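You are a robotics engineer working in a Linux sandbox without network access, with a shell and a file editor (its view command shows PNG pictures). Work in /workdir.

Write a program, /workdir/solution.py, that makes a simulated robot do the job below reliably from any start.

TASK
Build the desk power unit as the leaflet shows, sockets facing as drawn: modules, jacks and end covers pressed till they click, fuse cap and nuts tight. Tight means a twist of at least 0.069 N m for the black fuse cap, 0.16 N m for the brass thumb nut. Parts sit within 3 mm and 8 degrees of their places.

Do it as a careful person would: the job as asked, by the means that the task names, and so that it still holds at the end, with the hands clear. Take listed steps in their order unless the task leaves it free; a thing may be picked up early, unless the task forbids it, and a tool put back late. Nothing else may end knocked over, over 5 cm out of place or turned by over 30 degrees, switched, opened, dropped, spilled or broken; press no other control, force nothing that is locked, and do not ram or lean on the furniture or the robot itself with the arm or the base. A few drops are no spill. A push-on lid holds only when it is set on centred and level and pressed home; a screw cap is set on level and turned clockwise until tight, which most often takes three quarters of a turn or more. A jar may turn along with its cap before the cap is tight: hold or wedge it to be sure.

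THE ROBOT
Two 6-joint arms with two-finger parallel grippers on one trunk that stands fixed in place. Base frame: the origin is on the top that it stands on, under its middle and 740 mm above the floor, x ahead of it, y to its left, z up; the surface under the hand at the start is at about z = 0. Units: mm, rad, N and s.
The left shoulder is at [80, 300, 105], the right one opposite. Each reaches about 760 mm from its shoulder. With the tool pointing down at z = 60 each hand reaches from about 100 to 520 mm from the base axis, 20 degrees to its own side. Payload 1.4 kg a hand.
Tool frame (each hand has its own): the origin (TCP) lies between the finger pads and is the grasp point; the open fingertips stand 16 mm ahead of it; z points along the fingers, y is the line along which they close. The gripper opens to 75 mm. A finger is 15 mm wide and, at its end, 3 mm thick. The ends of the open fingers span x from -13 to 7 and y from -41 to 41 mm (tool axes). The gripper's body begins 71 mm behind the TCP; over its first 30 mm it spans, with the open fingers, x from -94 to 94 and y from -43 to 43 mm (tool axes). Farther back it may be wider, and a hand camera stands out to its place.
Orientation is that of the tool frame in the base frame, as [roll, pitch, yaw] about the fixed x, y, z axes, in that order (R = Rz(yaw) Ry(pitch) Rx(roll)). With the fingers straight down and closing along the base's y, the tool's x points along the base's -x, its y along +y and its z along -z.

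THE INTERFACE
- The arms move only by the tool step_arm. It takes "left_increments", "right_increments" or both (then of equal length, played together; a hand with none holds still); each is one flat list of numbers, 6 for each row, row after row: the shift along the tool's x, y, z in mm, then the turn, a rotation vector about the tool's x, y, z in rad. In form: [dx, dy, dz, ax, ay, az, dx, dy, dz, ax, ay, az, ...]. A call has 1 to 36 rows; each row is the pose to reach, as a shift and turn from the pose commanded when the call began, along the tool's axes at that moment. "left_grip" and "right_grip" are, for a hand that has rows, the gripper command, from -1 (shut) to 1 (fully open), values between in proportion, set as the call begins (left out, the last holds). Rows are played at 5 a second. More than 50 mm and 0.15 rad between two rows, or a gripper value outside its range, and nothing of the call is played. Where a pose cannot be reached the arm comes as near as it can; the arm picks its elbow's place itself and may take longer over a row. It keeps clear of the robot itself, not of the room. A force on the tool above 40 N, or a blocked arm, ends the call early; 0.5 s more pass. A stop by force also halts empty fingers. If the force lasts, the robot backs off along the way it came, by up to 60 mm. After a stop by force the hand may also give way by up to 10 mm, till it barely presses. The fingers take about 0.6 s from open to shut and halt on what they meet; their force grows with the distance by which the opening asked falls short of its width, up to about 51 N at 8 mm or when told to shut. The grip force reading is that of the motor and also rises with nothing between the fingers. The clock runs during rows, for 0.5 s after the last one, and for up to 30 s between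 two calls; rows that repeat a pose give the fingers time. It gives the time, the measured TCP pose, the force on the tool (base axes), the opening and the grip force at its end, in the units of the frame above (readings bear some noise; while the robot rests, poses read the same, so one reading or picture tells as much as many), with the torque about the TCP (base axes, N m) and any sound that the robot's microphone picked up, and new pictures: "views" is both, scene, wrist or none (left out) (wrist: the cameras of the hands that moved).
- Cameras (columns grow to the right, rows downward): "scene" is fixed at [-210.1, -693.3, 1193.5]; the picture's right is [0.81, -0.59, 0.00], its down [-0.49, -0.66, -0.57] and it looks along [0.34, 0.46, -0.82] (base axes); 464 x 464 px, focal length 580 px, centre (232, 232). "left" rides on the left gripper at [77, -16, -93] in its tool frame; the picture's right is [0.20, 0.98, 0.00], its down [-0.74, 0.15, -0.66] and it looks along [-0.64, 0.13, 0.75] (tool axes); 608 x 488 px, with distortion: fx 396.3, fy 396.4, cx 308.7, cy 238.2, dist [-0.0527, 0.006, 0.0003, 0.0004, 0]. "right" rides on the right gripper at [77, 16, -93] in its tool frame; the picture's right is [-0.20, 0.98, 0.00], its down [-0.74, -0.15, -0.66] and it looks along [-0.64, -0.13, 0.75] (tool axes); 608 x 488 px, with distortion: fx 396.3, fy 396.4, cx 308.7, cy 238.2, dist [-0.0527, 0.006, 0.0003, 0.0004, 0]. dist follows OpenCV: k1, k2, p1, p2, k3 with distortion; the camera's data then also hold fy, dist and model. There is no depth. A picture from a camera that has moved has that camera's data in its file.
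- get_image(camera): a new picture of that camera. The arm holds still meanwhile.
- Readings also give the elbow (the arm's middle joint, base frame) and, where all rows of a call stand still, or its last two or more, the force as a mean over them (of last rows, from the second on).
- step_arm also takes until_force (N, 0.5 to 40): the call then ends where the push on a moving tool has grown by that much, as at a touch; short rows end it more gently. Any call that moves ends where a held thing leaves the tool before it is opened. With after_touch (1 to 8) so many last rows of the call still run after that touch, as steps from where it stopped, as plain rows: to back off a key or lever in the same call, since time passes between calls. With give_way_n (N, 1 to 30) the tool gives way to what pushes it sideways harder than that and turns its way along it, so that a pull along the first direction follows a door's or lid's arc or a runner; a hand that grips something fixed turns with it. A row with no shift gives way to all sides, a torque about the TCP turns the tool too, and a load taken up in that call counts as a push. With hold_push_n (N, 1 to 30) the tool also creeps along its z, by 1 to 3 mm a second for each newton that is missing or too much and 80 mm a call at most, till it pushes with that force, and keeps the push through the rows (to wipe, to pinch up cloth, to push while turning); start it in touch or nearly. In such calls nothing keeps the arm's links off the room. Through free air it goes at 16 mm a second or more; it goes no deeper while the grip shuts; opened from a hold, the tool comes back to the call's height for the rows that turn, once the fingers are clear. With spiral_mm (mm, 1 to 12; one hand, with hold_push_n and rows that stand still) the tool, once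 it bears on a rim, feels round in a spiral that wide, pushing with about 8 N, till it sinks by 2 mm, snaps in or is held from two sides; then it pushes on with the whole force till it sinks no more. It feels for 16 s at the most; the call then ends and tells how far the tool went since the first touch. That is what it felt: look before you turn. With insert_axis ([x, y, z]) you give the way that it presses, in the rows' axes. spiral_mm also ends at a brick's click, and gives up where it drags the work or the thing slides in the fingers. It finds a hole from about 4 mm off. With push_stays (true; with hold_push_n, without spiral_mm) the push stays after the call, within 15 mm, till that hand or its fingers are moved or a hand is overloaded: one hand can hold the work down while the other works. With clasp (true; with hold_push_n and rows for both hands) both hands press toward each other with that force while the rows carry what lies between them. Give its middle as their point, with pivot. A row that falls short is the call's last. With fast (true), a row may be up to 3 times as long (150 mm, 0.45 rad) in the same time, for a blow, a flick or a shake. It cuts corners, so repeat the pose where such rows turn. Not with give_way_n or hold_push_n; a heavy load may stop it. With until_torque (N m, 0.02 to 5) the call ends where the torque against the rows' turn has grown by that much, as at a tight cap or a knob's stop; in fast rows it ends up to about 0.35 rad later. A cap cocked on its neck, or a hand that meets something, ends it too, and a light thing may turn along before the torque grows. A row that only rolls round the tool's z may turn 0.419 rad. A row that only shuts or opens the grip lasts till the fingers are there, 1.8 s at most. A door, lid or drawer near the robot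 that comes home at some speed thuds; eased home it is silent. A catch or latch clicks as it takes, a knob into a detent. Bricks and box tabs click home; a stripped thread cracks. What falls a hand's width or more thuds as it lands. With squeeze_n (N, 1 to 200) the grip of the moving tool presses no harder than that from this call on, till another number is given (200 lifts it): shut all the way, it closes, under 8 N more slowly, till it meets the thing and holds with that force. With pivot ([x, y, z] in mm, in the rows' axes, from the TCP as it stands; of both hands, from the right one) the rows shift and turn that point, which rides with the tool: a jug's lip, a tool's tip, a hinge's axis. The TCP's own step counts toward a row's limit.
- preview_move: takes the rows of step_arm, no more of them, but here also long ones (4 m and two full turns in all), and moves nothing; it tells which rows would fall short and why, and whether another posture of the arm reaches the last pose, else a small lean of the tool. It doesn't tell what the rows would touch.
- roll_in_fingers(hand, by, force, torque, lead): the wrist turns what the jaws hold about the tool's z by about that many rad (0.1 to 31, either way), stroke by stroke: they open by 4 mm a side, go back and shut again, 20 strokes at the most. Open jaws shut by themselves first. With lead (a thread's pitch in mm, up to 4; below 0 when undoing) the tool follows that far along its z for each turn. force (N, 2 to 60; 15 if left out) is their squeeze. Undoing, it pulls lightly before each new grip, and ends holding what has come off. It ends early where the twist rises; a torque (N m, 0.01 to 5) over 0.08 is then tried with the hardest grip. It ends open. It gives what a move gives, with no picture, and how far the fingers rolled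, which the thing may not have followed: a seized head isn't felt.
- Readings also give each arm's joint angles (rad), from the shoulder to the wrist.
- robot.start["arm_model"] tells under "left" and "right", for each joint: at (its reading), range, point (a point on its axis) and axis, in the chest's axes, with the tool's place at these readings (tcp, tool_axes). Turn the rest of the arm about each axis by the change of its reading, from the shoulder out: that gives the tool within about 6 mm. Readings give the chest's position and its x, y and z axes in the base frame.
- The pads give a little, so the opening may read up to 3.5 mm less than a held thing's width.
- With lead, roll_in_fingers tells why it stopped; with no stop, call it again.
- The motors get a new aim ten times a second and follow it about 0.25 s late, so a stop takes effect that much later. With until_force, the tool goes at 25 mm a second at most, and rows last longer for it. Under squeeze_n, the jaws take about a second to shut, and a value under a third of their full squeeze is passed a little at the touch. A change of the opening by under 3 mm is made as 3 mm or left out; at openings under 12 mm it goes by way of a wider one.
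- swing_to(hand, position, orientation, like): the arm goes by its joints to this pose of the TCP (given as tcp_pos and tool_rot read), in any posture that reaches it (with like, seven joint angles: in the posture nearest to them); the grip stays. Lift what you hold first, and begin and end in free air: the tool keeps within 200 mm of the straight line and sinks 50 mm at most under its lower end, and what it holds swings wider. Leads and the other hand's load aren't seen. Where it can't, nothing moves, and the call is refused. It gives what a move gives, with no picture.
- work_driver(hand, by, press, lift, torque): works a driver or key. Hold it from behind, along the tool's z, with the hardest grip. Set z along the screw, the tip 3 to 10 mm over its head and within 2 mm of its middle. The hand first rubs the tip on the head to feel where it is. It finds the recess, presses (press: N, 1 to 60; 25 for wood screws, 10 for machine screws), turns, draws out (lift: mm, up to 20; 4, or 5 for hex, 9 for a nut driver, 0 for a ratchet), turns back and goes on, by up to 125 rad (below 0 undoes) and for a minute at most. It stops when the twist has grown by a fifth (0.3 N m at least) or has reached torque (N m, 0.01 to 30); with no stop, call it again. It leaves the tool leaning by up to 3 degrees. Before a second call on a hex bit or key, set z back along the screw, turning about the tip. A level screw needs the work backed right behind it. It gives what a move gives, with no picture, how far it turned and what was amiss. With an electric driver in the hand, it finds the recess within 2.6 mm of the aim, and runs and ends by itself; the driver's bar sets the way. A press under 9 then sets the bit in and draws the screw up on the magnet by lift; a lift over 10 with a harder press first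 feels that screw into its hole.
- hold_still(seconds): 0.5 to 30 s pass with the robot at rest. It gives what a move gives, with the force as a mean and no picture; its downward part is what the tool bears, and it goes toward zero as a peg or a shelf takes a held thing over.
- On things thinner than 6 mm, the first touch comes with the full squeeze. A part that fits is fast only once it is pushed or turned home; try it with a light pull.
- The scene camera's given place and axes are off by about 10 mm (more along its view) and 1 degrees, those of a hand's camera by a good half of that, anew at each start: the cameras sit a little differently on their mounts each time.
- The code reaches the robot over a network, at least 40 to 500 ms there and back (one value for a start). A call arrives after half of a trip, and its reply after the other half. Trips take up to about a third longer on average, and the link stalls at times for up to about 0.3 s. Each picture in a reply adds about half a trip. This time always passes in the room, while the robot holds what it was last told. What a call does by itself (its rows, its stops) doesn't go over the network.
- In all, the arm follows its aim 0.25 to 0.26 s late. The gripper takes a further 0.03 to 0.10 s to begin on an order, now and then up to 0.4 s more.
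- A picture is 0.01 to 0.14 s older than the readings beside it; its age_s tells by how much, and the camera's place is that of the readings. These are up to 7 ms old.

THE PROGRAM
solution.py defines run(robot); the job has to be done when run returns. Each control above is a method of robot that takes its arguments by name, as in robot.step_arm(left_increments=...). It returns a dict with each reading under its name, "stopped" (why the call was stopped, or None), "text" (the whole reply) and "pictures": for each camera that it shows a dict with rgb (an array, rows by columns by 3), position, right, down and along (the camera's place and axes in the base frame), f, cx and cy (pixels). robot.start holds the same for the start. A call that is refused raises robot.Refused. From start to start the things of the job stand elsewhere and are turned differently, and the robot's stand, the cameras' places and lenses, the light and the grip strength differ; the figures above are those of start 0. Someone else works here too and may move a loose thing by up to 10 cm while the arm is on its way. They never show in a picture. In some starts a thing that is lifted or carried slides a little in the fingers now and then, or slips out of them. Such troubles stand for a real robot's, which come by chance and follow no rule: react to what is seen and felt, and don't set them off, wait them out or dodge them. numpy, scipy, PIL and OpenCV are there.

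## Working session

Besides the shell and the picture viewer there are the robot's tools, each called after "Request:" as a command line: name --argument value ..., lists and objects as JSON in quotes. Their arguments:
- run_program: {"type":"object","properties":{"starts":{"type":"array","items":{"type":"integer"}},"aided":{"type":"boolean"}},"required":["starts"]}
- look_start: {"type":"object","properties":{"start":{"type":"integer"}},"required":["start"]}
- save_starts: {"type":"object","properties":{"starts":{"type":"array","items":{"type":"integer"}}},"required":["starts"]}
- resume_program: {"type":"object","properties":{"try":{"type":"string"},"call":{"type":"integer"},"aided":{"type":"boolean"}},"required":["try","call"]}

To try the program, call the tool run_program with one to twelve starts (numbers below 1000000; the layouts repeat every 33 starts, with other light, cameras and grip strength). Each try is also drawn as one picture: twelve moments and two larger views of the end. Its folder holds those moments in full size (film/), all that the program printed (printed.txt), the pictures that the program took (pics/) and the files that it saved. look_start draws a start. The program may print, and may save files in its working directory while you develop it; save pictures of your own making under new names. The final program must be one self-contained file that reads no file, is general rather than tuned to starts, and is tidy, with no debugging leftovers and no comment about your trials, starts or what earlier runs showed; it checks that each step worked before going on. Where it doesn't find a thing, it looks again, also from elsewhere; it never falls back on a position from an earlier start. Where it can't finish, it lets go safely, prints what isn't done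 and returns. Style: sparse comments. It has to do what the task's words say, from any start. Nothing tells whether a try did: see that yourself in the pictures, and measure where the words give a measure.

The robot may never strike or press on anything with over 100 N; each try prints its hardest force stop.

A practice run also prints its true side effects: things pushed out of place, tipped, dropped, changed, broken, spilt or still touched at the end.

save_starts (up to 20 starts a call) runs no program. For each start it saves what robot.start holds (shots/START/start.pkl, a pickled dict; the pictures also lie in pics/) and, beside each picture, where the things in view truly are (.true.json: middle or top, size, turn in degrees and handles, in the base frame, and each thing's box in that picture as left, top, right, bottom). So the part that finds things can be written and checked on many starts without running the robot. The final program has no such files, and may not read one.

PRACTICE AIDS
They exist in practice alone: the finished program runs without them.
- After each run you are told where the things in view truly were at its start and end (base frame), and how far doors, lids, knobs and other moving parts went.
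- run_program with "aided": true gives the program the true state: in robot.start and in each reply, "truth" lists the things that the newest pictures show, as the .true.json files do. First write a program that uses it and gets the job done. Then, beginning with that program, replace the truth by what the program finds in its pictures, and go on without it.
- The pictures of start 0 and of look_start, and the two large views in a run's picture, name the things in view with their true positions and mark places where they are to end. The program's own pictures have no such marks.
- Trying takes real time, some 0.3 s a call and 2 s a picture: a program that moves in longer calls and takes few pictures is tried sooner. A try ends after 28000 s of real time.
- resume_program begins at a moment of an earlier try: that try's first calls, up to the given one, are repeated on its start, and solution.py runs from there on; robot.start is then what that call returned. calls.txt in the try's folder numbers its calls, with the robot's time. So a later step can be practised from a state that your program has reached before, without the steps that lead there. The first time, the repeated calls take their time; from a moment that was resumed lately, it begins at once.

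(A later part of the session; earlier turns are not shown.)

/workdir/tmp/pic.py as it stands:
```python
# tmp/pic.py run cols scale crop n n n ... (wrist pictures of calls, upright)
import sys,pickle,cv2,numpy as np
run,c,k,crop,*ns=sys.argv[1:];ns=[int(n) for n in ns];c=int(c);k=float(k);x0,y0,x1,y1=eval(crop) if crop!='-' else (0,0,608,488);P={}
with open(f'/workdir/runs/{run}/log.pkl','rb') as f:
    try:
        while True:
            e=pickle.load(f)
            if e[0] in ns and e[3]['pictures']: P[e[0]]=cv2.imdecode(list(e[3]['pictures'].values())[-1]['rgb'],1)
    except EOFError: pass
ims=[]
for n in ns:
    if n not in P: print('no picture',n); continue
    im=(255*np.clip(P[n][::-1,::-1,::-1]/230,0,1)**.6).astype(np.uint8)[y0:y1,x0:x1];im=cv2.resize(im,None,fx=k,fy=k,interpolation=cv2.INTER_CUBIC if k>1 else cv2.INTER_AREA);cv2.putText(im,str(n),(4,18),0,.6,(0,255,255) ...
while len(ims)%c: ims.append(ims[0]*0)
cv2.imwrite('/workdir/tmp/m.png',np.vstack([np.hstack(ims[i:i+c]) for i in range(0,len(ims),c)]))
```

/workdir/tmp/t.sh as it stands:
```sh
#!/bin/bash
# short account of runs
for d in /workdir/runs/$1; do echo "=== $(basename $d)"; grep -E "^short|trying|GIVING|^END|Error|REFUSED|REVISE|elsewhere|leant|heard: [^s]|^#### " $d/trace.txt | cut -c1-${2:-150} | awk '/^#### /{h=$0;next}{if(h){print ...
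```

Request:
run_program --starts '[286,287,288,289,290,291,293,295,296,303]'

```text
start 286: the program ran to its end; ended at 1973 s after 695 calls; force stops 0; side effects: none; picture: runs/032_start286/film.png
truly, at the start (base frame, mm): cartridge fuse middle [477.0, -304.0, 21.0], turned -124.0 degrees; fascia frame middle [389.0, -52.0, 9.0], turned -90.0 degrees; black switch module middle [182.0, 168.0, 22.0], turned -70.0 degrees; yellow fuse module middle [233.0, 320.0, 23.0], turned -54.0 degrees; white socket module middle [296.0, 395.0, 20.0], turned -86.0 degrees; white socket module middle [380.0, 218.0, 20.0], turned -69.0 degrees; white socket module middle [449.0, 252.0, 20.0], turned -88.0 degrees; red socket module middle [471.0, 34.0, 20.0], turned -41.0 degrees; grey charger module middle [491.0, 398.0, 11.0], turned 123.0 degrees; black data module middle [192.0, -356.0, 20.0], turned 141.0 degrees; blue number module middle [481.0, -507.0, 11.0], turned 170.0 degrees; blue data jack middle [559.0, -322.0, 7.0], turned -151.0 degrees; green data jack middle [137.0, -94.0, 7.0], turned -109.0 degrees; orange data jack middle [458.0, -141.0, 7.0], turned 71.0 degrees; purple data jack middle [329.0, -372.0, 7.0], turned -144.0 degrees; black fuse cap middle [275.0, -320.0, 10.0], turned 4.0 degrees
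truly, at the end (base frame, mm): fascia frame middle [284.0, -52.0, 37.0], turned -90.0 degrees; black switch module middle [286.0, 117.0, 28.0], turned -91.0 degrees; yellow fuse module middle [285.0, 94.0, 29.0], turned -91.0 degrees; white socket module middle [285.0, 16.0, 26.0], turned -91.0 degrees; white socket module middle [285.0, 61.0, 26.0], turned -91.0 degrees; white socket module middle [284.0, -29.0, 26.0], turned -91.0 degrees; red socket module middle [284.0, -74.0, 26.0], turned -91.0 degrees; grey charger module middle [284.0, -108.0, 26.0], turned -90.0 degrees; black data module middle [283.0, -165.0, 26.0], turned -90.0 degrees; blue number module middle [283.0, -221.0, 26.0], turned -91.0 degrees; blue data jack middle [284.0, -133.0, 42.0], turned -90.0 degrees; green data jack middle [284.0, -154.0, 42.0], turned 89.0 degrees; orange data jack middle [283.0, -175.0, 42.0], turned 89.0 degrees; purple data jack middle [283.0, -196.0, 42.0], turned 88.0 degrees; black fuse cap middle [285.0, 94.0, 56.0], turned 95.0 degrees; brass thumb nut middle [283.0, -249.0, 52.0], turned 116.0 degrees

start 287: the program ran to its end; ended at 1861 s after 694 calls; force stops 1, the hardest at 40 N; side effects: none; picture: runs/032_start287/film.png
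truly, at the start (base frame, mm): fascia frame middle [397.0, 35.0, 9.0], turned 92.0 degrees; black switch module middle [258.0, 455.0, 22.0], turned -99.0 degrees; yellow fuse module middle [215.0, 535.0, 23.0], turned -85.0 degrees; white socket module middle [251.0, 616.0, 20.0], turned -63.0 degrees; white socket module middle [446.0, 401.0, 20.0], turned -118.0 degrees; white socket module middle [367.0, 492.0, 20.0], turned -94.0 degrees; red socket module middle [425.0, 329.0, 20.0], turned 79.0 degrees; grey charger module middle [368.0, 654.0, 11.0], turned -26.0 degrees; black data module middle [508.0, -276.0, 20.0], turned -73.0 degrees; blue number module middle [81.0, -115.0, 11.0], turned 43.0 degrees; blue data jack middle [223.0, -140.0, 7.0], turned 133.0 degrees; green data jack middle [479.0, -50.0, 7.0], turned 108.0 degrees; orange data jack middle [323.0, -351.0, 7.0], turned -101.0 degrees; purple data jack middle [221.0, 231.0, 7.0], turned 23.0 degrees; black fuse cap middle [431.0, -244.0, 10.0], turned 150.0 degrees; brass thumb nut middle [475.0, 8.0, 7.0], turned 89.0 degrees
truly, at the end (base frame, mm): fascia frame middle [283.0, 147.0, 37.0], turned 90.0 degrees; black data module middle [283.0, 35.0, 26.0], turned -90.0 degrees; blue number module middle [283.0, -21.0, 27.0], turned 91.0 degrees; blue data jack middle [283.0, 67.0, 42.0], turned -91.0 degrees; green data jack middle [283.0, 46.0, 42.0], turned -89.0 degrees; orange data jack middle [283.0, 25.0, 42.0], turned 90.0 degrees; purple data jack middle [283.0, 4.0, 42.0], turned 90.0 degrees; brass thumb nut middle [283.0, 345.0, 52.0], turned 0.0 degrees; black end cover middle [283.0, -75.0, 26.0], turned -90.0 degrees; brass thumb nut middle [283.0, -50.0, 52.0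], turned -61.0 degrees; black end cover middle [283.0, 371.0, 26.0], turned -89.0 degrees; drilled wooden block middle [356.0, -231.0, 8.0], turned -103.0 degrees; power unit housing middle [283.0, 148.0, 27.0], turned -90.0 degrees; green plug middle [310.0, -498.0, 6.0], turned -90.0 degrees; green patch lead middle [188.0, -515.0, 3.0]; green plug middle [310.0, -532.0, 6.0], turned -90.0 degrees

start 288: the program ran to its end; ended at 1948 s after 762 calls; force stops 0; side effects: none; picture: runs/032_start288/film.png
truly, at the start (base frame, mm): cartridge fuse middle [435.0, -259.0, 21.0], turned -92.0 degrees; fascia frame middle [385.0, 55.0, 9.0], turned -93.0 degrees; black switch module middle [111.0, 66.0, 11.0], turned 93.0 degrees; yellow fuse module middle [266.0, 332.0, 23.0], turned -98.0 degrees; white socket module middle [155.0, 498.0, 20.0], turned 166.0 degrees; white socket module middle [413.0, 309.0, 20.0], turned -3.0 degrees; white socket module middle [339.0, 392.0, 20.0], turned -60.0 degrees; red socket module middle [487.0, 271.0, 20.0], turned -99.0 degrees; black data module middle [351.0, -406.0, 20.0], turned 60.0 degrees; blue number module middle [71.0, -110.0, 11.0], turned -98.0 degrees; blue data jack middle [449.0, -323.0, 7.0], turned -139.0 degrees; green data jack middle [501.0, -303.0, 7.0], turned 141.0 degrees; orange data jack middle [501.0, -363.0, 7.0], turned 13.0 degrees; purple data jack middle [278.0, -281.0, 7.0], turned 71.0 degrees; black fuse cap middle [283.0, -327.0, 10.0], turned 164.0 degrees; brass thumb nut middle [488.0, 194.0, 7.0], turned 178.0 degrees
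truly, at the end (base frame, mm): fascia frame middle [283.0, 48.0, 37.0], turned -90.0 degrees; black switch module middle [283.0, 217.0, 28.0], turned 90.0 degrees; yellow fuse module middle [283.0, 195.0, 29.0], turned -90.0 degrees; white socket module middle [283.0, 71.0, 26.0], turned -91.0 degrees; white socket module middle [283.0, 161.0, 26.0], turned -90.0 degrees; white socket module middle [283.0, 116.0, 26.0], turned -90.0 degrees; red socket module middle [283.0, 26.0, 26.0], turned -90.0 degrees; grey charger module middle [283.0, -8.0, 26.0], turned 89.0 degrees; black data module middle [283.0, -65.0, 26.0], turned -90.0 degrees; blue number module middle [283.0, -120.0, 26.0], turned -89.0 degrees; blue data jack middle [283.0, -33.0, 42.0], turned -91.0 degrees; green data jack middle [283.0, -54.0, 42.0], turned 90.0 degrees; orange data jack middle [283.0, -75.0, 42.0], turned -90.0 degrees; purple data jack middle [283.0, -96.0, 42.0], turned -89.0 degrees; black fuse cap middle [283.0, 195.0, 56.0], turned -142.0 degrees; brass thumb nut middle [283.0, 246.0, 52.0], turned 31.0 degrees

start 289: the program ran to its end; ended at 2035 s after 759 calls; force stops 0; side effects: none; picture: runs/032_start289/film.png
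truly, at the start (base frame, mm): fascia frame middle [400.0, 141.0, 9.0], turned 88.0 degrees; black switch module middle [487.0, 300.0, 11.0], turned -61.0 degrees; white socket module middle [148.0, 519.0, 20.0], turned -87.0 degrees; white socket module middle [283.0, 442.0, 20.0], turned -87.0 degrees; white socket module middle [237.0, 573.0, 20.0], turned -96.0 degrees; red socket module middle [483.0, 401.0, 20.0], turned 17.0 degrees; grey charger module middle [312.0, 675.0, 11.0], turned 145.0 degrees; black data module middle [125.0, 67.0, 20.0], turned -119.0 degrees; blue number module middle [590.0, -298.0, 11.0], turned 81.0 degrees; blue data jack middle [172.0, -228.0, 7.0], turned -49.0 degrees; green data jack middle [504.0, -211.0, 7.0], turned 104.0 degrees; purple data jack middle [107.0, -25.0, 7.0], turned -12.0 degrees; black fuse cap middle [170.0, -159.0, 10.0], turned 135.0 degrees; brass thumb nut middle [405.0, -129.0, 7.0], turned 46.0 degrees; black end cover middle [396.0, 458.0, 9.0], turned -32.0 degrees; brass thumb nut middle [308.0, -238.0, 7.0], turned -69.0 degrees
truly, at the end (base frame, mm): fascia frame middle [284.0, 149.0, 37.0], turned 90.0 degrees; black switch module middle [284.0, 317.0, 28.0], turned 90.0 degrees; yellow fuse module middle [284.0, 294.0, 29.0], turned 89.0 degrees; white socket module middle [284.0, 215.0, 26.0], turned -90.0 degrees; white socket module middle [284.0, 260.0, 26.0], turned -91.0 degrees; white socket module middle [284.0, 170.0, 26.0], turned -91.0 degrees; red socket module middle [284.0, 125.0, 26.0], turned -90.0 degrees; grey charger module middle [284.0, 92.0, 26.0], turned 90.0 degrees; black data module middle [284.0, 35.0, 26.0], turned -90.0 degrees; blue number module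 middle [284.0, -21.0, 26.0], turned -91.0 degrees; blue data jack middle [284.0, 67.0, 42.0], turned 90.0 degrees; green data jack middle [284.0, 46.0, 42.0], turned -90.0 degrees; orange data jack middle [284.0, 25.0, 42.0], turned 91.0 degrees; purple data jack middle [284.0, 4.0, 42.0], turned -87.0 degrees; black fuse cap middle [284.0, 294.0, 56.0], turned -124.0 degrees; brass thumb nut middle [284.0, 345.0, 52.0], turned 102.0 degrees

start 290: the program ran to its end; ended at 2180 s after 780 calls; force stops 0; side effects: none; picture: runs/032_start290/film.png
truly, at the start (base frame, mm): cartridge fuse middle [447.0, -144.0, 21.0], turned -86.0 degrees; fascia frame middle [381.0, 115.0, 9.0], turned -91.0 degrees; black switch module middle [473.0, 321.0, 11.0], turned -120.0 degrees; yellow fuse module middle [222.0, 423.0, 23.0], turned -104.0 degrees; white socket module middle [194.0, 617.0, 20.0], turned -76.0 degrees; white socket module middle [429.0, 408.0, 20.0], turned 90.0 degrees; white socket module middle [352.0, 541.0, 20.0], turned -68.0 degrees; red socket module middle [474.0, 245.0, 20.0], turned -39.0 degrees; grey charger module middle [395.0, 657.0, 11.0], turned 70.0 degrees; black data module middle [125.0, -42.0, 20.0], turned 79.0 degrees; blue data jack middle [253.0, -262.0, 7.0], turned 75.0 degrees; green data jack middle [373.0, -268.0, 7.0], turned 90.0 degrees; orange data jack middle [487.0, -228.0, 7.0], turned -91.0 degrees; purple data jack middle [368.0, -211.0, 7.0], turned -63.0 degrees; black fuse cap middle [512.0, -330.0, 10.0], turned 41.0 degrees; brass thumb nut middle [612.0, -127.0, 7.0], turned -56.0 degrees
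truly, at the end (base frame, mm): fascia frame middle [284.0, 149.0, 37.0], turned -90.0 degrees; black switch module middle [284.0, 317.0, 28.0], turned 89.0 degrees; yellow fuse module middle [284.0, 295.0, 29.0], turned 88.0 degrees; white socket module middle [284.0, 216.0, 26.0], turned -91.0 degrees; white socket module middle [284.0, 261.0, 26.0], turned -91.0 degrees; white socket module middle [284.0, 171.0, 26.0], turned -91.0 degrees; red socket module middle [284.0, 126.0, 26.0], turned -91.0 degrees; grey charger module middle [284.0, 92.0, 26.0], turned 89.0 degrees; black data module middle [284.0, 36.0, 26.0], turned -90.0 degrees; blue data jack middle [284.0, 68.0, 42.0], turned -89.0 degrees; green data jack middle [284.0, 47.0, 42.0], turned -90.0 degrees; orange data jack middle [284.0, 26.0, 42.0], turned 89.0 degrees; purple data jack middle [283.0, 5.0, 42.0], turned 90.0 degrees; black fuse cap middle [284.0, 294.0, 56.0], turned 135.0 degrees; brass thumb nut middle [284.0, 346.0, 52.0], turned 143.0 degrees; black end cover middle [284.0, 371.0, 26.0], turned 90.0 degrees

start 291: the program ran to its end; ended at 2173 s after 777 calls; force stops 0; side effects: none; picture: runs/032_start291/film.png
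truly, at the start (base frame, mm): cartridge fuse middle [444.0, -244.0, 21.0], turned -58.0 degrees; fascia frame middle [421.0, 60.0, 9.0], turned -93.0 degrees; black switch module middle [160.0, 101.0, 11.0], turned 154.0 degrees; yellow fuse module middle [168.0, 400.0, 11.0], turned -32.0 degrees; white socket module middle [264.0, 487.0, 20.0], turned -50.0 degrees; white socket module middle [289.0, 344.0, 20.0], turned -106.0 degrees; white socket module middle [373.0, 358.0, 20.0], turned -95.0 degrees; red socket module middle [608.0, 297.0, 20.0], turned -146.0 degrees; grey charger module middle [366.0, 520.0, 11.0], turned 98.0 degrees; black data module middle [182.0, -12.0, 20.0], turned 97.0 degrees; blue number module middle [137.0, -170.0, 11.0], turned 43.0 degrees; blue data jack middle [493.0, -418.0, 7.0], turned 139.0 degrees; green data jack middle [498.0, 30.0, 7.0], turned -86.0 degrees; orange data jack middle [379.0, -295.0, 7.0], turned -161.0 degrees; purple data jack middle [234.0, -334.0, 7.0], turned 93.0 degrees; black fuse cap middle [388.0, -384.0, 10.0], turned -100.0 degrees
truly, at the end (base frame, mm): fascia frame middle [284.0, 47.0, 37.0], turned -90.0 degrees; black switch module middle [284.0, 216.0, 28.0], turned 90.0 degrees; yellow fuse module middle [284.0, 194.0, 29.0], turned -92.0 degrees; white socket module middle [284.0, 160.0, 26.0], turned -91.0 degrees; white socket module middle [284.0, 115.0, 26.0], turned -91.0 degrees; white socket module middle [284.0, 70.0, 26.0], turned -91.0 degrees; red socket module middle [284.0, 25.0, 26.0], turned -91.0 degrees; grey charger module middle [284.0, -9.0, 26.0], turned 89.0 degrees; black data module middle [284.0, -65.0, 26.0], turned -90.0 degrees; blue data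 jack middle [284.0, -34.0, 42.0], turned -90.0 degrees; black fuse cap middle [284.0, 194.0, 56.0], turned 6.0 degrees; black end cover middle [284.0, 271.0, 26.0], turned -89.0 degrees; brass thumb nut middle [284.0, 245.0, 52.0], turned -149.0 degrees; black end cover middle [283.0, -175.0, 26.0], turned 90.0 degrees; drilled wooden block middle [444.0, -245.0, 8.0], turned -58.0 degrees; power unit housing middle [284.0, 48.0, 27.0], turned -90.0 degrees

start 293: the program ran to its end; ended at 2094 s after 749 calls; force stops 0; side effects: none; picture: runs/032_start293/film.png
truly, at the start (base frame, mm): fascia frame middle [391.0, 67.0, 9.0], turned -93.0 degrees; black switch module middle [480.0, 244.0, 11.0], turned -124.0 degrees; yellow fuse module middle [315.0, 432.0, 11.0], turned -133.0 degrees; white socket module middle [157.0, 489.0, 20.0], turned -174.0 degrees; white socket module middle [404.0, 399.0, 20.0], turned -99.0 degrees; white socket module middle [347.0, 532.0, 20.0], turned -54.0 degrees; red socket module middle [163.0, 165.0, 20.0], turned 156.0 degrees; grey charger module middle [298.0, 619.0, 11.0], turned -140.0 degrees; black data module middle [323.0, -372.0, 20.0], turned -107.0 degrees; blue number module middle [572.0, -166.0, 11.0], turned 104.0 degrees; blue data jack middle [293.0, -239.0, 7.0], turned -171.0 degrees; green data jack middle [385.0, -196.0, 7.0], turned -14.0 degrees; orange data jack middle [408.0, -275.0, 7.0], turned -81.0 degrees; purple data jack middle [297.0, -141.0, 7.0], turned -101.0 degrees; black fuse cap middle [500.0, -207.0, 10.0], turned 152.0 degrees; brass thumb nut middle [473.0, 177.0, 7.0], turned 158.0 degrees
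truly, at the end (base frame, mm): fascia frame middle [284.0, 147.0, 37.0], turned -90.0 degrees; black switch module middle [284.0, 316.0, 28.0], turned 90.0 degrees; yellow fuse module middle [284.0, 294.0, 29.0], turned -90.0 degrees; white socket module middle [284.0, 170.0, 26.0], turned -90.0 degrees; white socket module middle [284.0, 260.0, 26.0], turned -90.0 degrees; white socket module middle [284.0, 215.0, 26.0], turned -91.0 degrees; red socket module middle [284.0, 125.0, 26.0], turned -90.0 degrees; grey charger module middle [284.0, 91.0, 26.0], turned 90.0 degrees; black data module middle [284.0, 35.0, 26.0], turned -90.0 degrees; blue data jack middle [284.0, 66.0, 42.0], turned 92.0 degrees; green data jack middle [284.0, 45.0, 42.0], turned 90.0 degrees; orange data jack middle [284.0, 24.0, 42.0], turned -90.0 degrees; purple data jack middle [284.0, 3.0, 42.0], turned 90.0 degrees; black fuse cap middle [284.0, 294.0, 56.0], turned -89.0 degrees; brass thumb nut middle [284.0, 345.0, 52.0], turned 28.0 degrees; brass thumb nut middle [284.0, -50.0, 52.0], turned 56.0 degrees

start 295: the program ran to its end; ended at 2024 s after 739 calls; force stops 0; side effects: none; picture: runs/032_start295/film.png
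truly, at the start (base frame, mm): cartridge fuse middle [508.0, -237.0, 21.0], turned -98.0 degrees; fascia frame middle [372.0, 42.0, 9.0], turned -92.0 degrees; black switch module middle [145.0, 101.0, 11.0], turned 26.0 degrees; yellow fuse module middle [174.0, 307.0, 23.0], turned -110.0 degrees; white socket module middle [164.0, 389.0, 20.0], turned -74.0 degrees; white socket module middle [267.0, 329.0, 20.0], turned 57.0 degrees; white socket module middle [353.0, 427.0, 20.0], turned -108.0 degrees; red socket module middle [387.0, 332.0, 20.0], turned 127.0 degrees; grey charger module middle [276.0, 438.0, 20.0], turned -97.0 degrees; black data module middle [105.0, -92.0, 20.0], turned -118.0 degrees; blue number module middle [375.0, -315.0, 11.0], turned 132.0 degrees; blue data jack middle [367.0, -211.0, 7.0], turned 169.0 degrees; green data jack middle [206.0, 24.0, 7.0], turned -69.0 degrees; orange data jack middle [322.0, -252.0, 7.0], turned 79.0 degrees; purple data jack middle [487.0, -313.0, 7.0], turned 80.0 degrees; black fuse cap middle [551.0, -337.0, 10.0], turned -48.0 degrees
truly, at the end (base frame, mm): fascia frame middle [283.0, 47.0, 37.0], turned -90.0 degrees; white socket module middle [283.0, 71.0, 26.0], turned -90.0 degrees; white socket module middle [283.0, 161.0, 26.0], turned -90.0 degrees; white socket module middle [283.0, 116.0, 26.0], turned -90.0 degrees; black data module middle [284.0, -65.0, 26.0], turned -90.0 degrees; blue number module middle [284.0, -121.0, 26.0], turned -90.0 degrees; black fuse cap middle [283.0, 194.0, 56.0], turned 21.0 degrees; brass thumb nut middle [284.0, -149.0, 52.0], turned 76.0 degrees; black end cover middle [284.0, -175.0, 26.0], turned 90.0 degrees; brass thumb nut middle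 [283.0, 246.0, 52.0], turned 30.0 degrees; black end cover middle [283.0, 271.0, 26.0], turned -89.0 degrees; power unit housing middle [283.0, 48.0, 27.0], turned -90.0 degrees; drilled wooden block middle [509.0, -237.0, 8.0], turned -99.0 degrees; green plug middle [310.0, -598.0, 6.0], turned -90.0 degrees; green patch lead middle [188.0, -615.0, 3.0]; green plug middle [310.0, -632.0, 6.0], turned -90.0 degrees

start 296: the program ran to its end; ended at 1936 s after 738 calls; force stops 0; side effects: none; picture: runs/032_start296/film.png
truly, at the start (base frame, mm): cartridge fuse middle [448.0, -211.0, 21.0], turned -110.0 degrees; fascia frame middle [429.0, 90.0, 9.0], turned 104.0 degrees; black switch module middle [170.0, 97.0, 11.0], turned 80.0 degrees; yellow fuse module middle [224.0, 386.0, 23.0], turned -82.0 degrees; white socket module middle [322.0, 345.0, 20.0], turned -85.0 degrees; white socket module middle [311.0, 468.0, 20.0], turned -92.0 degrees; red socket module middle [421.0, 353.0, 20.0], turned -43.0 degrees; grey charger module middle [436.0, 563.0, 11.0], turned 133.0 degrees; black data module middle [306.0, -295.0, 20.0], turned -18.0 degrees; blue number module middle [545.0, -301.0, 11.0], turned 25.0 degrees; blue data jack middle [126.0, -23.0, 7.0], turned -154.0 degrees; green data jack middle [527.0, -164.0, 7.0], turned 4.0 degrees; orange data jack middle [318.0, -224.0, 7.0], turned -106.0 degrees; purple data jack middle [215.0, -406.0, 7.0], turned -17.0 degrees; black fuse cap middle [333.0, -479.0, 10.0], turned 26.0 degrees; brass thumb nut middle [169.0, -479.0, 7.0], turned -141.0 degrees
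truly, at the end (base frame, mm): fascia frame middle [283.0, 48.0, 37.0], turned 90.0 degrees; black switch module middle [282.0, 217.0, 28.0], turned 90.0 degrees; yellow fuse module middle [282.0, 194.0, 29.0], turned -89.0 degrees; white socket module middle [283.0, 71.0, 26.0], turned -90.0 degrees; white socket module middle [282.0, 161.0, 26.0], turned -90.0 degrees; white socket module middle [282.0, 116.0, 26.0], turned -90.0 degrees; red socket module middle [283.0, 26.0, 26.0], turned -90.0 degrees; grey charger module middle [283.0, -8.0, 26.0], turned 90.0 degrees; black data module middle [283.0, -65.0, 26.0], turned -90.0 degrees; blue number module middle [284.0, -121.0, 26.0], turned -89.0 degrees; blue data jack middle [283.0, -33.0, 42.0], turned -90.0 degrees; green data jack middle [283.0, -54.0, 42.0], turned -90.0 degrees; black fuse cap middle [282.0, 194.0, 56.0], turned 108.0 degrees; brass thumb nut middle [284.0, -149.0, 52.0], turned 109.0 degrees; black end cover middle [284.0, -175.0, 26.0], turned -91.0 degrees; brass thumb nut middle [282.0, 246.0, 52.0], turned 158.0 degrees

start 303: the program ran to its end; ended at 2053 s after 745 calls; force stops 0; side effects: none; picture: runs/032_start303/film.png
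truly, at the start (base frame, mm): cartridge fuse middle [359.0, -367.0, 21.0], turned -116.0 degrees; fascia frame middle [342.0, 26.0, 9.0], turned 87.0 degrees; black switch module middle [425.0, 160.0, 11.0], turned 95.0 degrees; yellow fuse module middle [431.0, 425.0, 11.0], turned 156.0 degrees; white socket module middle [199.0, 436.0, 20.0], turned -96.0 degrees; white socket module middle [197.0, 295.0, 20.0], turned -88.0 degrees; white socket module middle [272.0, 291.0, 20.0], turned -97.0 degrees; red socket module middle [140.0, 68.0, 20.0], turned 46.0 degrees; grey charger module middle [307.0, 511.0, 11.0], turned 60.0 degrees; black data module middle [213.0, -333.0, 20.0], turned 18.0 degrees; blue number module middle [97.0, -27.0, 11.0], turned -166.0 degrees; blue data jack middle [439.0, -126.0, 7.0], turned 12.0 degrees; green data jack middle [371.0, -238.0, 7.0], turned 53.0 degrees; orange data jack middle [378.0, -290.0, 7.0], turned 121.0 degrees; purple data jack middle [477.0, -448.0, 7.0], turned -42.0 degrees; black fuse cap middle [355.0, -503.0, 10.0], turned -150.0 degrees
truly, at the end (base frame, mm): fascia frame middle [233.0, -3.0, 37.0], turned 90.0 degrees; yellow fuse module middle [233.0, 144.0, 29.0], turned 90.0 degrees; white socket module middle [233.0, 65.0, 26.0], turned -91.0 degrees; white socket module middle [233.0, 110.0, 26.0], turned -90.0 degrees; red socket module middle [233.0, -25.0, 26.0], turned -90.0 degrees; grey charger module middle [234.0, -58.0, 26.0], turned -90.0 degrees; black data module middle [234.0, -115.0, 26.0], turned -90.0 degrees; blue number module middle [234.0, -171.0, 26.0], turned 90.0 degrees; blue data jack middle [234.0, -84.0, 42.0], turned -90.0 degrees; green data jack middle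 [234.0, -105.0, 42.0], turned -90.0 degrees; orange data jack middle [234.0, -126.0, 42.0], turned -90.0 degrees; purple data jack middle [234.0, -147.0, 42.0], turned -90.0 degrees; black fuse cap middle [233.0, 144.0, 56.0], turned -79.0 degrees; brass thumb nut middle [234.0, -200.0, 52.0], turned -5.0 degrees; black end cover middle [233.0, 221.0, 26.0], turned -90.0 degrees; brass thumb nut middle [233.0, 195.0, 52.0], turned 73.0 degrees
```

```bash
cd /workdir && tmp/t.sh '032*' 130 | grep -v REVISE | awk '/^####/{h=$0;next}{if(h && $0 !~ /^END|^===/){print h};h="";print}'
```

```text
=== 032_start286
short [('end cover', -1)]
END built 20 t=1972.9
=== 032_start287
short []
#### STEP 7 data module
trying again: stopped in row 10 (right hand): the force on the tool passed its limit at 40 N (the readings are from after the stop
END built 20 t=1860.8
=== 032_start288
short []
END built 20 t=1947.5
=== 032_start289
short []
#### STEP 8 number module
   [232] heard: thud | stopped in row 4 (left hand): the held thing left the tool; the commanded pose is now the measured one
trying again: stopped in row 4 (left hand): the held thing left the tool; the commanded pose is now the measured one
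#### STEP 11 orange jack
trying again: stopped in row 4 (left hand): the held thing left the tool; the commanded pose is now the measured one
#### STEP 16 thumb nut
trying again: the thumb nut is not in its place
      2 trying again: no hand can bring the thumb nut to its place
#### STEP 17 thumb nut
trying again: stopped in row 4 (left hand): the held thing left the tool; the commanded pose is now the measured one
     10 trying again: the left hand cannot turn the thumb nut
GIVING UP the left hand cannot turn the thumb nut
END built 18 t=2035.2
=== 032_start290
short [('fuse cap', -1)]
END built 20 t=2179.9
=== 032_start291
short [('fuse cap', -1)]
#### STEP 10 green jack
   [314] heard: thud | stopped in row 17 (left hand): the held thing left the tool; the commanded pose is now the measured one
trying again: stopped in row 17 (left hand): the held thing left the tool; the commanded pose is now the measured one
END built 20 t=2173.2
=== 032_start293
short []
END built 20 t=2094.0
=== 032_start295
short []
#### STEP 18 end cover
trying again: the end cover has not clicked home
END built 20 t=2024.1
=== 032_start296
short []
#### STEP 12 purple jack
trying again: no hand can bring the purple jack to its place
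trying again: no hand can bring the purple jack to its place
#### STEP 16 thumb nut
trying again: no hand can bring the thumb nut to its place
#### STEP 17 thumb nut
trying again: no hand can bring the thumb nut to its place
END built 20 t=1935.5
=== 032_start303
short []
END built 20 t=2053.3
```

```bash
cd /workdir && awk '/STEP 16/{p=1} p' runs/032_start289/trace.txt | grep -v "look \|glide" | cut -c1-150 | head -90
```

```text
#### STEP 16 thumb nut
 take thumb nut at [ 306. -239.    7.] up 1.0 right tilt 0 w 25 cost 1.1 via [[140.0, -60.0]]
  590 travel l [261. 299. 121.] miss [ 0.7 -0.6  0.6]
  591 travel r [ 305. -242.   63.] miss [-1.1 -2.9 -0.7]
  591 inspect thumb nut True [0.   0.   0.   0.   0.   1.81] thumb nut 1.17
  593 wait (5, 0) {'squeeze_n': 30} moved [ 0.2  0.7 -0.6] gap 23.9 30.8 F [1.7, -1.0, 3.2]
  594 load gap -1.1 sup 0.73 moved [-0.05 -0.5  -0.   -0.01  0.03 -0.01]
 put [140. -60.   0.] up 1.0 tipped 0 tilt 0
  595 travel r [139. -58.  63.] miss [-1.7  1.8  0.4]
  595 load gap -1.1 sup 0.73 moved [-0.02 -0.01 -0.    0.01 -0.   -0.  ]
 take thumb nut at [141. -59.   7.] up 1.0 left tilt 0 w 25 cost 0.0 via []
  599 travel r [ 262. -301.  117.] miss [ 2.2 -0.8 -3. ]
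  600 travel l [143. -60.  63.] miss [ 1.7 -1.5 -1.3]
  600 inspect thumb nut True [0.01 0.   0.   0.   0.   0.98] thumb nut 1.23
  603 wait (5, 0) {'squeeze_n': 30} moved [ 0.4 -0.1 -0.3] gap 23.9 30.6 F [0.6, -0.9, 0.7]
  604 load gap -1.1 sup 0.77 moved [-0.61  0.64 -0.24  0.01  0.21  0.02]
  605 travel l [282. 348.  91.] miss [-2.5  1.7  1.2]
  605 load gap -1.1 sup 0.97 moved [-0.1   0.02 -0.07  0.01  0.03  0.  ]
  605 sight [-1.5 -2.  25.5] tilt [0.3 0.1]
  606 load gap -1.1 sup 0.94 moved [-0.01 -0.   -0.02 -0.02  0.03  0.01]
  606 sight [-1.1 -1.  11.3] tilt [0.  0.1]
  612 wait () {'views': 'wrist'} moved [ 0.1 -0.   0. ] gap 23.9 30.3 F [1.2, 1.0, 4.7]
  612 load gap -1.1 sup 0.95 moved [ 0.06  0.02 -0.01  0.01 -0.02  0.  ]
  612 sight [0.9 0.3 6.1] tilt [-0.3 -0.2]
  613 twist arc 248 tq 0.10 turned -207 False M [-0.07  0.    0.07] F [1.7 0.7 5.1] lag [ 1.8  2.  -1.8  0.   0.9 -0.1]
  614 wait () {'views': 'wrist'} moved [0. 0. 0.] gap 23.9 30.6 F [1.7, -0.3, 4.0]
  614 load gap -1.1 sup 0.87 moved [-0.03 -0.08 -0.09  0.01 -0.19  0.01]
  614 sight [-2.   1.2  6.1] tilt [0.9 0.5]
trying again: the thumb nut is not in its place
 take thumb nut at [289. 353.  51.] up 0.9 left tilt 18 w 25 cost 1.5 via []
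  619 travel l [288. 358. 107.] miss [-1.4  0.3 -0.3]
  619 inspect thumb nut True [ -0.02  -1.02  -0.01  -5.03   0.17 -10.46] thumb nut 0.85
  622 wait (5, 0) {'squeeze_n': 30} moved [ 0.4  0.5 -0.7] gap 23.7 30.6 F [1.0, 1.2, -0.4]
  623 load gap -1.3 sup 0.67 moved [ 1.8   0.19 -0.89  0.75 41.89 -0.34]
trying again: no hand can bring the thumb nut to its place
  623 load gap -1.3 sup 0.77 moved [ 0.04 -0.24  0.02 -0.36  0.    0.43]
trying again: no hand can bring the thumb nut to its place
  624 travel l [289. 358.  99.] miss [-0.8  0.1 -0.9]
  628 travel l [307. 455. 176.] miss [ 0.7 -0.2 -1.1]
  629 travel l [272. 375. 184.] miss [-0.8  0.6  0.2]
  630 travel l [279. 391. 181.] miss [-1.4 -1.4 -0.8]
  631 travel r [ 276. -339.  159.] miss [-0.4  1.1  1.3]
  632 travel l [316.  19. 156.] miss [1.  1.2 2.9]
  632 REVISE +thumb nut[ 403. -129.    7.]
 take thumb nut at [ 403. -129.    7.] up 1.0 right tilt 0 w 25 cost 1.1 via [[140.0, -60.0]]
  633 travel l [263. 300. 118.] miss [ 2.7  0.4 -1.6]
  634 travel r [ 401. -128.   69.] miss [-2.1  0.9  4.7]
  634 inspect thumb nut True [-0.02  0.    0.    0.    0.    4.64] thumb nut 1.21
  639 wait (5, 0) {'squeeze_n': 30} moved [-0.2 -0.2  0.1] gap 23.9 30.8 F [0.2, 0.0, -0.1]
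  640 load gap -1.1 sup 0.65 moved [-1.14 -0.54 -0.63 -0.05  0.51 -0.06]
 put [140. -60.   0.] up 1.0 tipped 0 tilt -1
  641 travel r [142. -61.  63.] miss [ 2.5 -0.2  1.6]
  641 load gap -1.1 sup 0.73 moved [-0.02  0.04 -0.02  0.04 -0.06 -0.02]
 take thumb nut at [139. -58.   7.] up 1.0 left tilt 0 w 25 cost 0.1 via []
  645 travel r [ 257. -301.  119.] miss [-2.6 -0.9 -1.3]
  646 travel l [138. -57.  63.] miss [-1.4  1.4 -1.3]
  646 inspect thumb nut True [-0.    0.01  0.    0.    0.    0.78] thumb nut 1.26
  648 wait (5, 0) {'squeeze_n': 30} moved [ 0.1 -0.1 -0.5] gap 23.9 31.0 F [0.0, -0.3, 0.0]
  649 load gap -1.1 sup 0.79 moved [ 0.22  0.6   0.09  0.03 -0.01 -0.  ]
  650 travel l [283. 348.  91.] miss [-1.   0.4  0. ]
  650 load gap -1.1 sup 0.80 moved [ 0.01  0.05 -0.01 -0.01  0.02 -0.  ]
  650 sight [-0.9 -1.1 24.4] tilt [-0.  -0.1]
  651 load gap -1.1 sup 0.89 moved [-0.03 -0.01 -0.03  0.02 -0.07 -0.  ]
  651 sight [ 1.5 -0.5 16.1] tilt [-0.7 -0.5]
  652 load gap -1.1 sup 0.77 moved [-0.2   0.01 -1.19  0.07 -5.18  0.01]
  652 sight [ 3.8 -0.1 12.4] tilt [2.7 3.4]
  653 load gap -1.1 sup 0.87 moved [ 0.06  0.03 -0.01 -0.04 -0.18 -0.01]
  653 sight [ 3.3  0.5 12. ] tilt [-0.3  0. ]
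  657 wait () {'views': 'wrist'} moved [ 0.2 -0.1  0. ] gap 23.9 32.0 F [-3.7, -0.5, 21.3]
  657 load gap -1.1 sup 0.87 moved [-0.04 -0.01 -0.06 -0.   -0.18 -0.01]
  657 sight [ 3.5  1.  11.5] tilt [-1.5 -1.4]
   [659] stopped in row 7 (left hand): the torque grew by the amount asked; the commanded pose is now the measured one
  660 twist arc 248 tq 0.10 turned -49 True M [0.   0.04 0.04] F [ 0.2 -2.8  6.3] lag [ 7.8 -0.3 -3.7  0.8  2.2 -0.4]
  661 wait () {'views': 'wrist'} moved [0. 0. 0.] gap 23.9 31.7 F [-1.1, -2.7, 6.5]
  661 load gap -1.1 sup 0.88 moved [-0.02 -0.15 -0.06 -0.03 -0.3  -0.  ]
  661 sight [ 9.1 -0.5  5.9] tilt [-1.4 -0.7]
  663 load gap -1.3 sup 0.82 moved [-0.52  0.11 -0.86  0.25  4.84  0.17]
  663 sight [-4.1 -2.3 15. ] tilt [-3.3 -2.6]
  664 load gap -1.3 sup 0.90 moved [-0.06 -0.02  0.   -0.19  0.12  0.03]
  664 sight [-3.9 -0.8 10.8] tilt [ 1.1 -0.1]
  665 load gap -1.3 sup 0.91 moved [-0.02  0.02  0.01 -0.03  0.09  0.03]
  665 sight [-2.  -0.8  9.7] tilt [0.7 0.2]
  666 load gap -1.3 sup 0.91 moved [0.02 0.02 0.02 0.02 0.09 0.04]
  666 sight [-0.5 -0.4 10.6] tilt [ 0.5 -0.1]
  672 wait () {'views': 'wrist'} moved [0. 0. 0.] gap 23.5 28.3 F [0.0, 0.3, -0.3]
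  672 load gap -1.5 sup 0.91 moved [-0.05 -0.17 -0.01 -0.09  0.03  0.01]
  672 sight [-0.1 -0.3  5.3] tilt [-0.1  0.1]
  673 twist arc 248 tq 0.10 turned -206 False M [-0.01 -0.14  0.03] F [ 1.7 -2.1  4.1] lag [-0.6 -1.  -0.3  0.1 -0.6 -0.7]
  674 wait () {'views': 'wrist'} moved [0. 0. 0.] gap 23.5 28.5 F [1.8, 0.0, 3.6]
  674 load gap -1.5 sup 0.88 moved [-0.26  0.06 -0.15  0.03 -0.02 -0.  ]
```

```bash
cd /workdir && awk '/STEP 16/{p=1} p' runs/032_start289/trace.txt | awk '$1+0>=607 && $1+0<=618' | cut -c1-150; awk '/STEP 17/{p=1} p' runs/032_start289/trace.txt | grep -v "look " | cut -c1-150 | tail -42 | uniq; python3 tmp/pic.py 032_start289 4 1.2 160,130,460,400 606 612 614 616 619 623 629 650
```

```text
  607 glide [284.6 347.5  75.3] miss [ 0.1  1.2 -0.1] [0.  0.1 0.2] F [1.6, 0.8, 0.5]
  608 glide [284.2 346.9  75.2] miss [-0.3  0.7 -0.2] [0.  0.1 0.2] F [2.0, 0.7, 0.2]
  609 glide [284.2 346.9  75.2] miss [-0.3  0.7 -0.2] [0.  0.1 0.2] F [0.6, 1.3, 0.0]
  610 glide [285.1 345.9  74.7] miss [ 0.5 -0.3 -0.7] [-0.1 -0.  -0.2] F [-1.7, -0.7, -0.5]
  611 glide [285.1 345.9  71.6] miss [ 0.5 -0.3  1.5] [-0.  -0.1 -0.1] F [0.9, 0.6, 4.2]
  612 wait () {'views': 'wrist'} moved [ 0.1 -0.   0. ] gap 23.9 30.3 F [1.2, 1.0, 4.7]
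  612 load gap -1.1 sup 0.95 moved [ 0.06  0.02 -0.01  0.01 -0.02  0.  ]
  612 look l slack [ 0.2  0.1  0.2 -0.5  0.3 -0. ] unit 0.89 [283.2 148.3 -90.3]
  612 sight [0.9 0.3 6.1] tilt [-0.3 -0.2]
  613 twist arc 248 tq 0.10 turned -207 False M [-0.07  0.    0.07] F [1.7 0.7 5.1] lag [ 1.8  2.  -1.8  0.   0.9 -0.1]
  614 wait () {'views': 'wrist'} moved [0. 0. 0.] gap 23.9 30.6 F [1.7, -0.3, 4.0]
  614 load gap -1.1 sup 0.87 moved [-0.03 -0.08 -0.09  0.01 -0.19  0.01]
  614 look l slack [ 0.1 -0.2 -0.1 -0.1  0.5 -0.2] unit 0.88 [283.3 148.3 -90.3]
  614 sight [-2.   1.2  6.1] tilt [0.9 0.5]
  616 glide [287.2 345.8  95.8] miss [ 1.2 -1.3 -0.7] [ 0.  -0.1 -0.1] F [-0.5, -0.1, -0.7]
  618 glide [288.6 343.2 103.5] miss [ 0.7 -1.1  0. ] [-0.1  0.1  0.1] F [-2.7, 0.4, -2.2]
  740 travel l [381. 415.  66.] miss [-0.8  2.   2.2]
  740 inspect thumb nut True [0.87 4.78 0.   0.   0.   3.04] thumb nut 0.88
  741 glide [382.7 416.8  21.5] miss [ 1.1 -0.3 -0.4] [ 0.3  0.  -0.2] F [1.0, -1.2, 1.7]
  742 glide [381.8 416.1  20.5] miss [ 0.2 -1.1 -1.4] [ 0.3  0.2 -0.2] F [0.8, 1.3, 0.1]
  743 glide [382.  416.1  21.4] miss [ 0.4 -1.  -0.6] [ 0.  -0.1  0.1] F [0.3, -0.3, -1.9]
  744 glide [381.3 417.6  21.9] miss [-0.3  0.5 -0.1] [ 0.  -0.1  0.5] F [1.0, 0.2, 0.1]
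  745 wait (5, 0) {'squeeze_n': 30} moved [ 0.9 -0.   0.3] gap 23.5 30.5 F [-0.2, -0.1, -0.1]
  746 glide [382.4 418.6  65.9] miss [ 0.3  1.  -1.3] [-0.3 -0.2 -0. ] F [0.3, -0.1, -1.4]
  746 load gap -1.5 sup 0.63 moved [-3.96  0.43  5.1  -0.03 -0.64  0.08]
  747 travel l [282. -54.  98.] miss [1.7 0.4 1.8]
  747 load gap -1.8 sup 0.66 moved [ 1.02 -0.05  2.29  0.05  0.28  0.15]
  747 sight [ 1.7  0.3 23.9] tilt [-0.2  0.4]
  748 glide [280.5 -52.3  86.9] miss [-0.9  0.8  1.1] [-0.4  0.2  0.2] F [1.8, -1.9, -0.5]
  748 load gap -1.8 sup 0.72 moved [ 0.05 -0.09  0.04 -0.    0.11  0.02]
  748 sight [-0.1 -1.  12.3] tilt [-0.4  0.8]
  749 glide [280.9 -52.9  85.9] miss [-0.3  0.   1.6] [-0.2  0.3  0.4] F [2.2, -1.7, 0.5]
  750 glide [282.4 -52.9  84.9] miss [1.3 0.  0.6] [-0.1 -0.2  0.4] F [-0.2, 1.7, -0.7]
  751 glide [281.5 -53.5  84.8] miss [ 0.4 -0.6  0.5] [-0.2 -0.3 -0.2] F [-1.5, 2.0, -2.1]
  752 glide [281.  -52.2  83.4] miss [-0.1  0.7 -0.9] [-0.  -0.1 -0. ] F [0.2, -0.4, -2.7]
  753 glide [279.8 -52.8  79.5] miss [-1.4  0.1  0.5] [ 0.1 -0.  -0.2] F [-1.7, 1.5, -1.1]
  754 wait () {'views': 'wrist'} moved [ 0.1 -0.   0.1] gap 23.2 29.4 F [-1.8, 2.2, -1.7]
  754 load gap -1.8 sup 0.73 moved [-0.02  0.07  0.01 -0.01  0.08  0.03]
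  754 sight [-0.7 -0.8  6.1] tilt [0.  0.9]
  755 twist arc 244 tq 0.10 turned -213 False M [0.   0.06 0.09] F [ 2.8 -2.8 -0.3] lag [ 0.  -0.2  1.6  0.1 -0.3 -0.1]
  756 wait () {'views': 'wrist'} moved [0.1 0.1 0. ] gap 23.2 29.9 F [2.6, -3.5, 0.3]
  756 load gap -1.8 sup 0.70 moved [-0.03 -0.13 -0.01  0.    0.03  0.03]
  756 sight [-0.1 -0.7  0.9] tilt [1.4 1.3]
  758 glide [285.4 -48.3  98.8] miss [-0.3  0.6 -1.1] [-0.1 -0.  -0. ] F [-0.1, 0.9, -0.6]
  758 HEIGHT thumb nut -4.5 sup 0.79 slack [ 0.3  0.6  1.4  1.1 -0.1 -0. ] unit 0.90 [283.3 148.2 -90.2]
trying again: the left hand cannot turn the thumb nut
GIVING UP the left hand cannot turn the thumb nut
  759 travel l [259. 299. 120.] miss [-1.  -0.9 -0.4]
END built 18 t=2035.2
```

View /workdir/tmp/m.png

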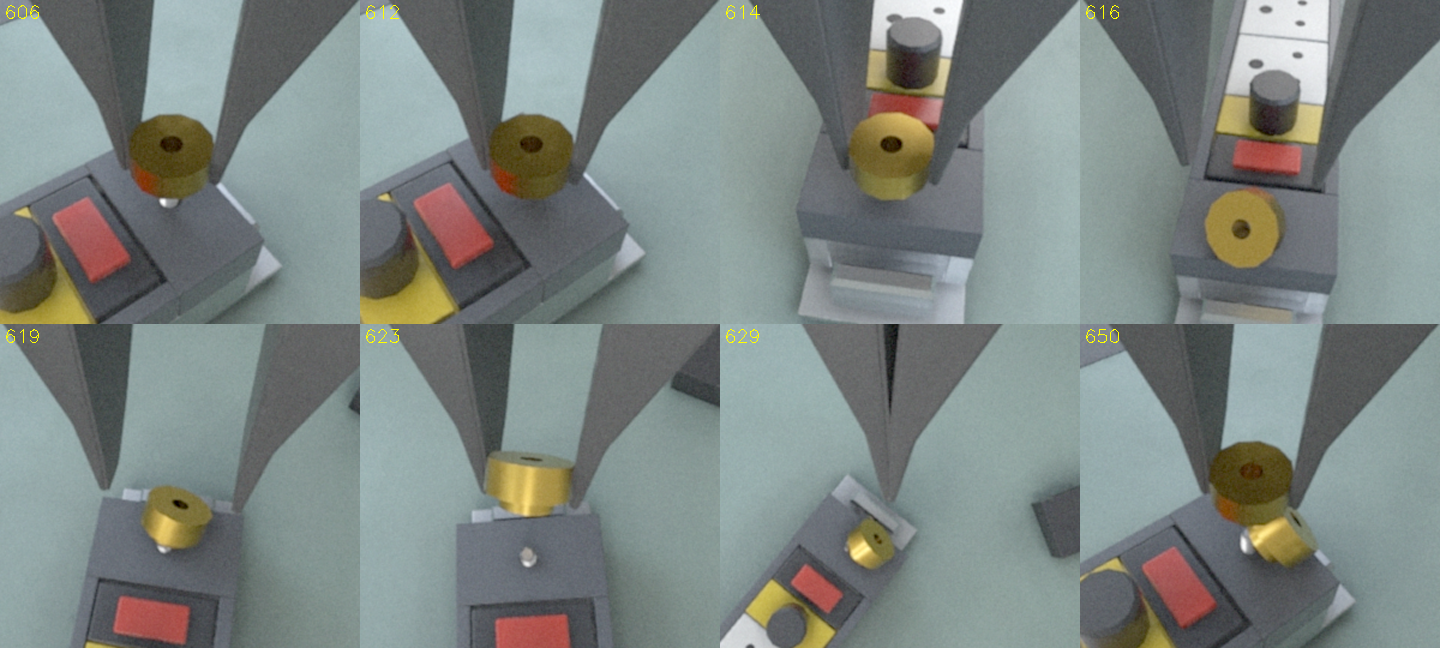

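```bash
cd /workdir && awk '/STEP 17/{p=1} p' runs/032_start289/trace.txt | grep -v "look \|glide" | cut -c1-150 | head -36; grep -n "^NUT\|^CAP\|^HOLLOW\|^LOOSE" -A1 src/25_parts.py; sed -n '/^class Kind/,/^$/p;/self.rests/,+6p' src/2*.py | head -40; python3 tmp/pic.py 032_start289 4 1.2 160,130,460,400 740 746 747 758
```

```text
#### STEP 17 thumb nut
  730 travel l [320. 484. 150.] miss [-2.4 -0.9  0.9]
  730 REVISE +thumb nut[358. 422.   7.]
 take thumb nut at [358. 422.   7.] up 1.0 left tilt 0 w 25 cost 0.6 via []
  731 travel l [359. 423.  62.] miss [ 0.8  1.5 -1.5]
  731 inspect thumb nut True [0.06 0.13 0.   0.   0.   9.48] thumb nut 0.94
  735 wait (5, 0) {'squeeze_n': 30} moved [ 0.6 -0.1  0.2] gap 23.9 30.3 F [1.7, 0.9, 1.1]
  736 load gap -1.1 sup 0.65 moved [-3.65  0.51  4.51 -0.01 -0.05  0.05]
   [737] stopped in row 4 (left hand): the held thing left the tool; the commanded pose is now the measured one
trying again: stopped in row 4 (left hand): the held thing left the tool; the commanded pose is now the measured one
  739 travel l [387. 270. 140.] miss [-1.6 -0.3 -0.8]
  739 REVISE +thumb nut[382. 413.   7.]
 take thumb nut at [382. 413.   7.] up 1.0 left tilt 0 w 25 cost 0.7 via []
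  740 travel l [381. 415.  66.] miss [-0.8  2.   2.2]
  740 inspect thumb nut True [0.87 4.78 0.   0.   0.   3.04] thumb nut 0.88
  745 wait (5, 0) {'squeeze_n': 30} moved [ 0.9 -0.   0.3] gap 23.5 30.5 F [-0.2, -0.1, -0.1]
  746 load gap -1.5 sup 0.63 moved [-3.96  0.43  5.1  -0.03 -0.64  0.08]
  747 travel l [282. -54.  98.] miss [1.7 0.4 1.8]
  747 load gap -1.8 sup 0.66 moved [ 1.02 -0.05  2.29  0.05  0.28  0.15]
  747 sight [ 1.7  0.3 23.9] tilt [-0.2  0.4]
  748 load gap -1.8 sup 0.72 moved [ 0.05 -0.09  0.04 -0.    0.11  0.02]
  748 sight [-0.1 -1.  12.3] tilt [-0.4  0.8]
  754 wait () {'views': 'wrist'} moved [ 0.1 -0.   0.1] gap 23.2 29.4 F [-1.8, 2.2, -1.7]
  754 load gap -1.8 sup 0.73 moved [-0.02  0.07  0.01 -0.01  0.08  0.03]
  754 sight [-0.7 -0.8  6.1] tilt [0.  0.9]
  755 twist arc 244 tq 0.10 turned -213 False M [0.   0.06 0.09] F [ 2.8 -2.8 -0.3] lag [ 0.  -0.2  1.6  0.1 -0.3 -0.1]
  756 wait () {'views': 'wrist'} moved [0.1 0.1 0. ] gap 23.2 29.9 F [2.6, -3.5, 0.3]
  756 load gap -1.8 sup 0.70 moved [-0.03 -0.13 -0.01  0.    0.03  0.03]
  756 sight [-0.1 -0.7  0.9] tilt [1.4 1.3]
  758 HEIGHT thumb nut -4.5 sup 0.79 slack [ 0.3  0.6  1.4  1.1 -0.1 -0. ] unit 0.90 [283.3 148.2 -90.2]
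trying again: the left hand cannot turn the thumb nut
trying again: the left hand cannot turn the thumb nut
trying again: the left hand cannot turn the thumb nut
trying again: the left hand cannot turn the thumb nut
trying again: the left hand cannot turn the thumb nut
trying again: the left hand cannot turn the thumb nut
54:CAP = Kind('fuse cap', [turned('black', [(10.2, 0), (10.2, 18.1), (8.8, 19.5)])], [('hole', circle(7.1, 0)[::-1])],
55-           axes=(1,), turns=ROUND)
56:NUT = Kind('thumb nut', [turned('brass', [(7, 0), (7, 3.8)]), turned('brass', [(12.2, 3.8), (12.2, 13.9)])],
57-           [('hole', circle(3.25, 13.9))], count=2, grip=4., axes=(1,), turns=ROUND)
--
71:HOLLOW = [CAP, COVER]
72:LOOSE = list(dict.fromkeys(MODULES)) + JACKS + HOLLOW + [NUT, BLOCK]
73-
class Kind:
    """A sort of thing, drawn upright about the middle of its foot: x along the housing, y away from the robot.

        self.rests = [shift(*-self.shape.centre * (1, 1, 0))] + [self.rest(down) for down in sides + [(0, 0, 1)] if axes]

    def rest(self, down):
        """The pose, centred over the origin, in which it lies on the face that looks this way."""
        centre, faces = self.shape.centre, ConvexHull(self.shape.points).equations
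        normal = faces[np.argmin(faces[:, :3] @ down / (faces @ np.r_[centre, 1])), :3] * (np.abs(down) + UP > 0)
        R = Rotation.align_vectors([-UP], [unit(normal)])[0].as_matrix()
```

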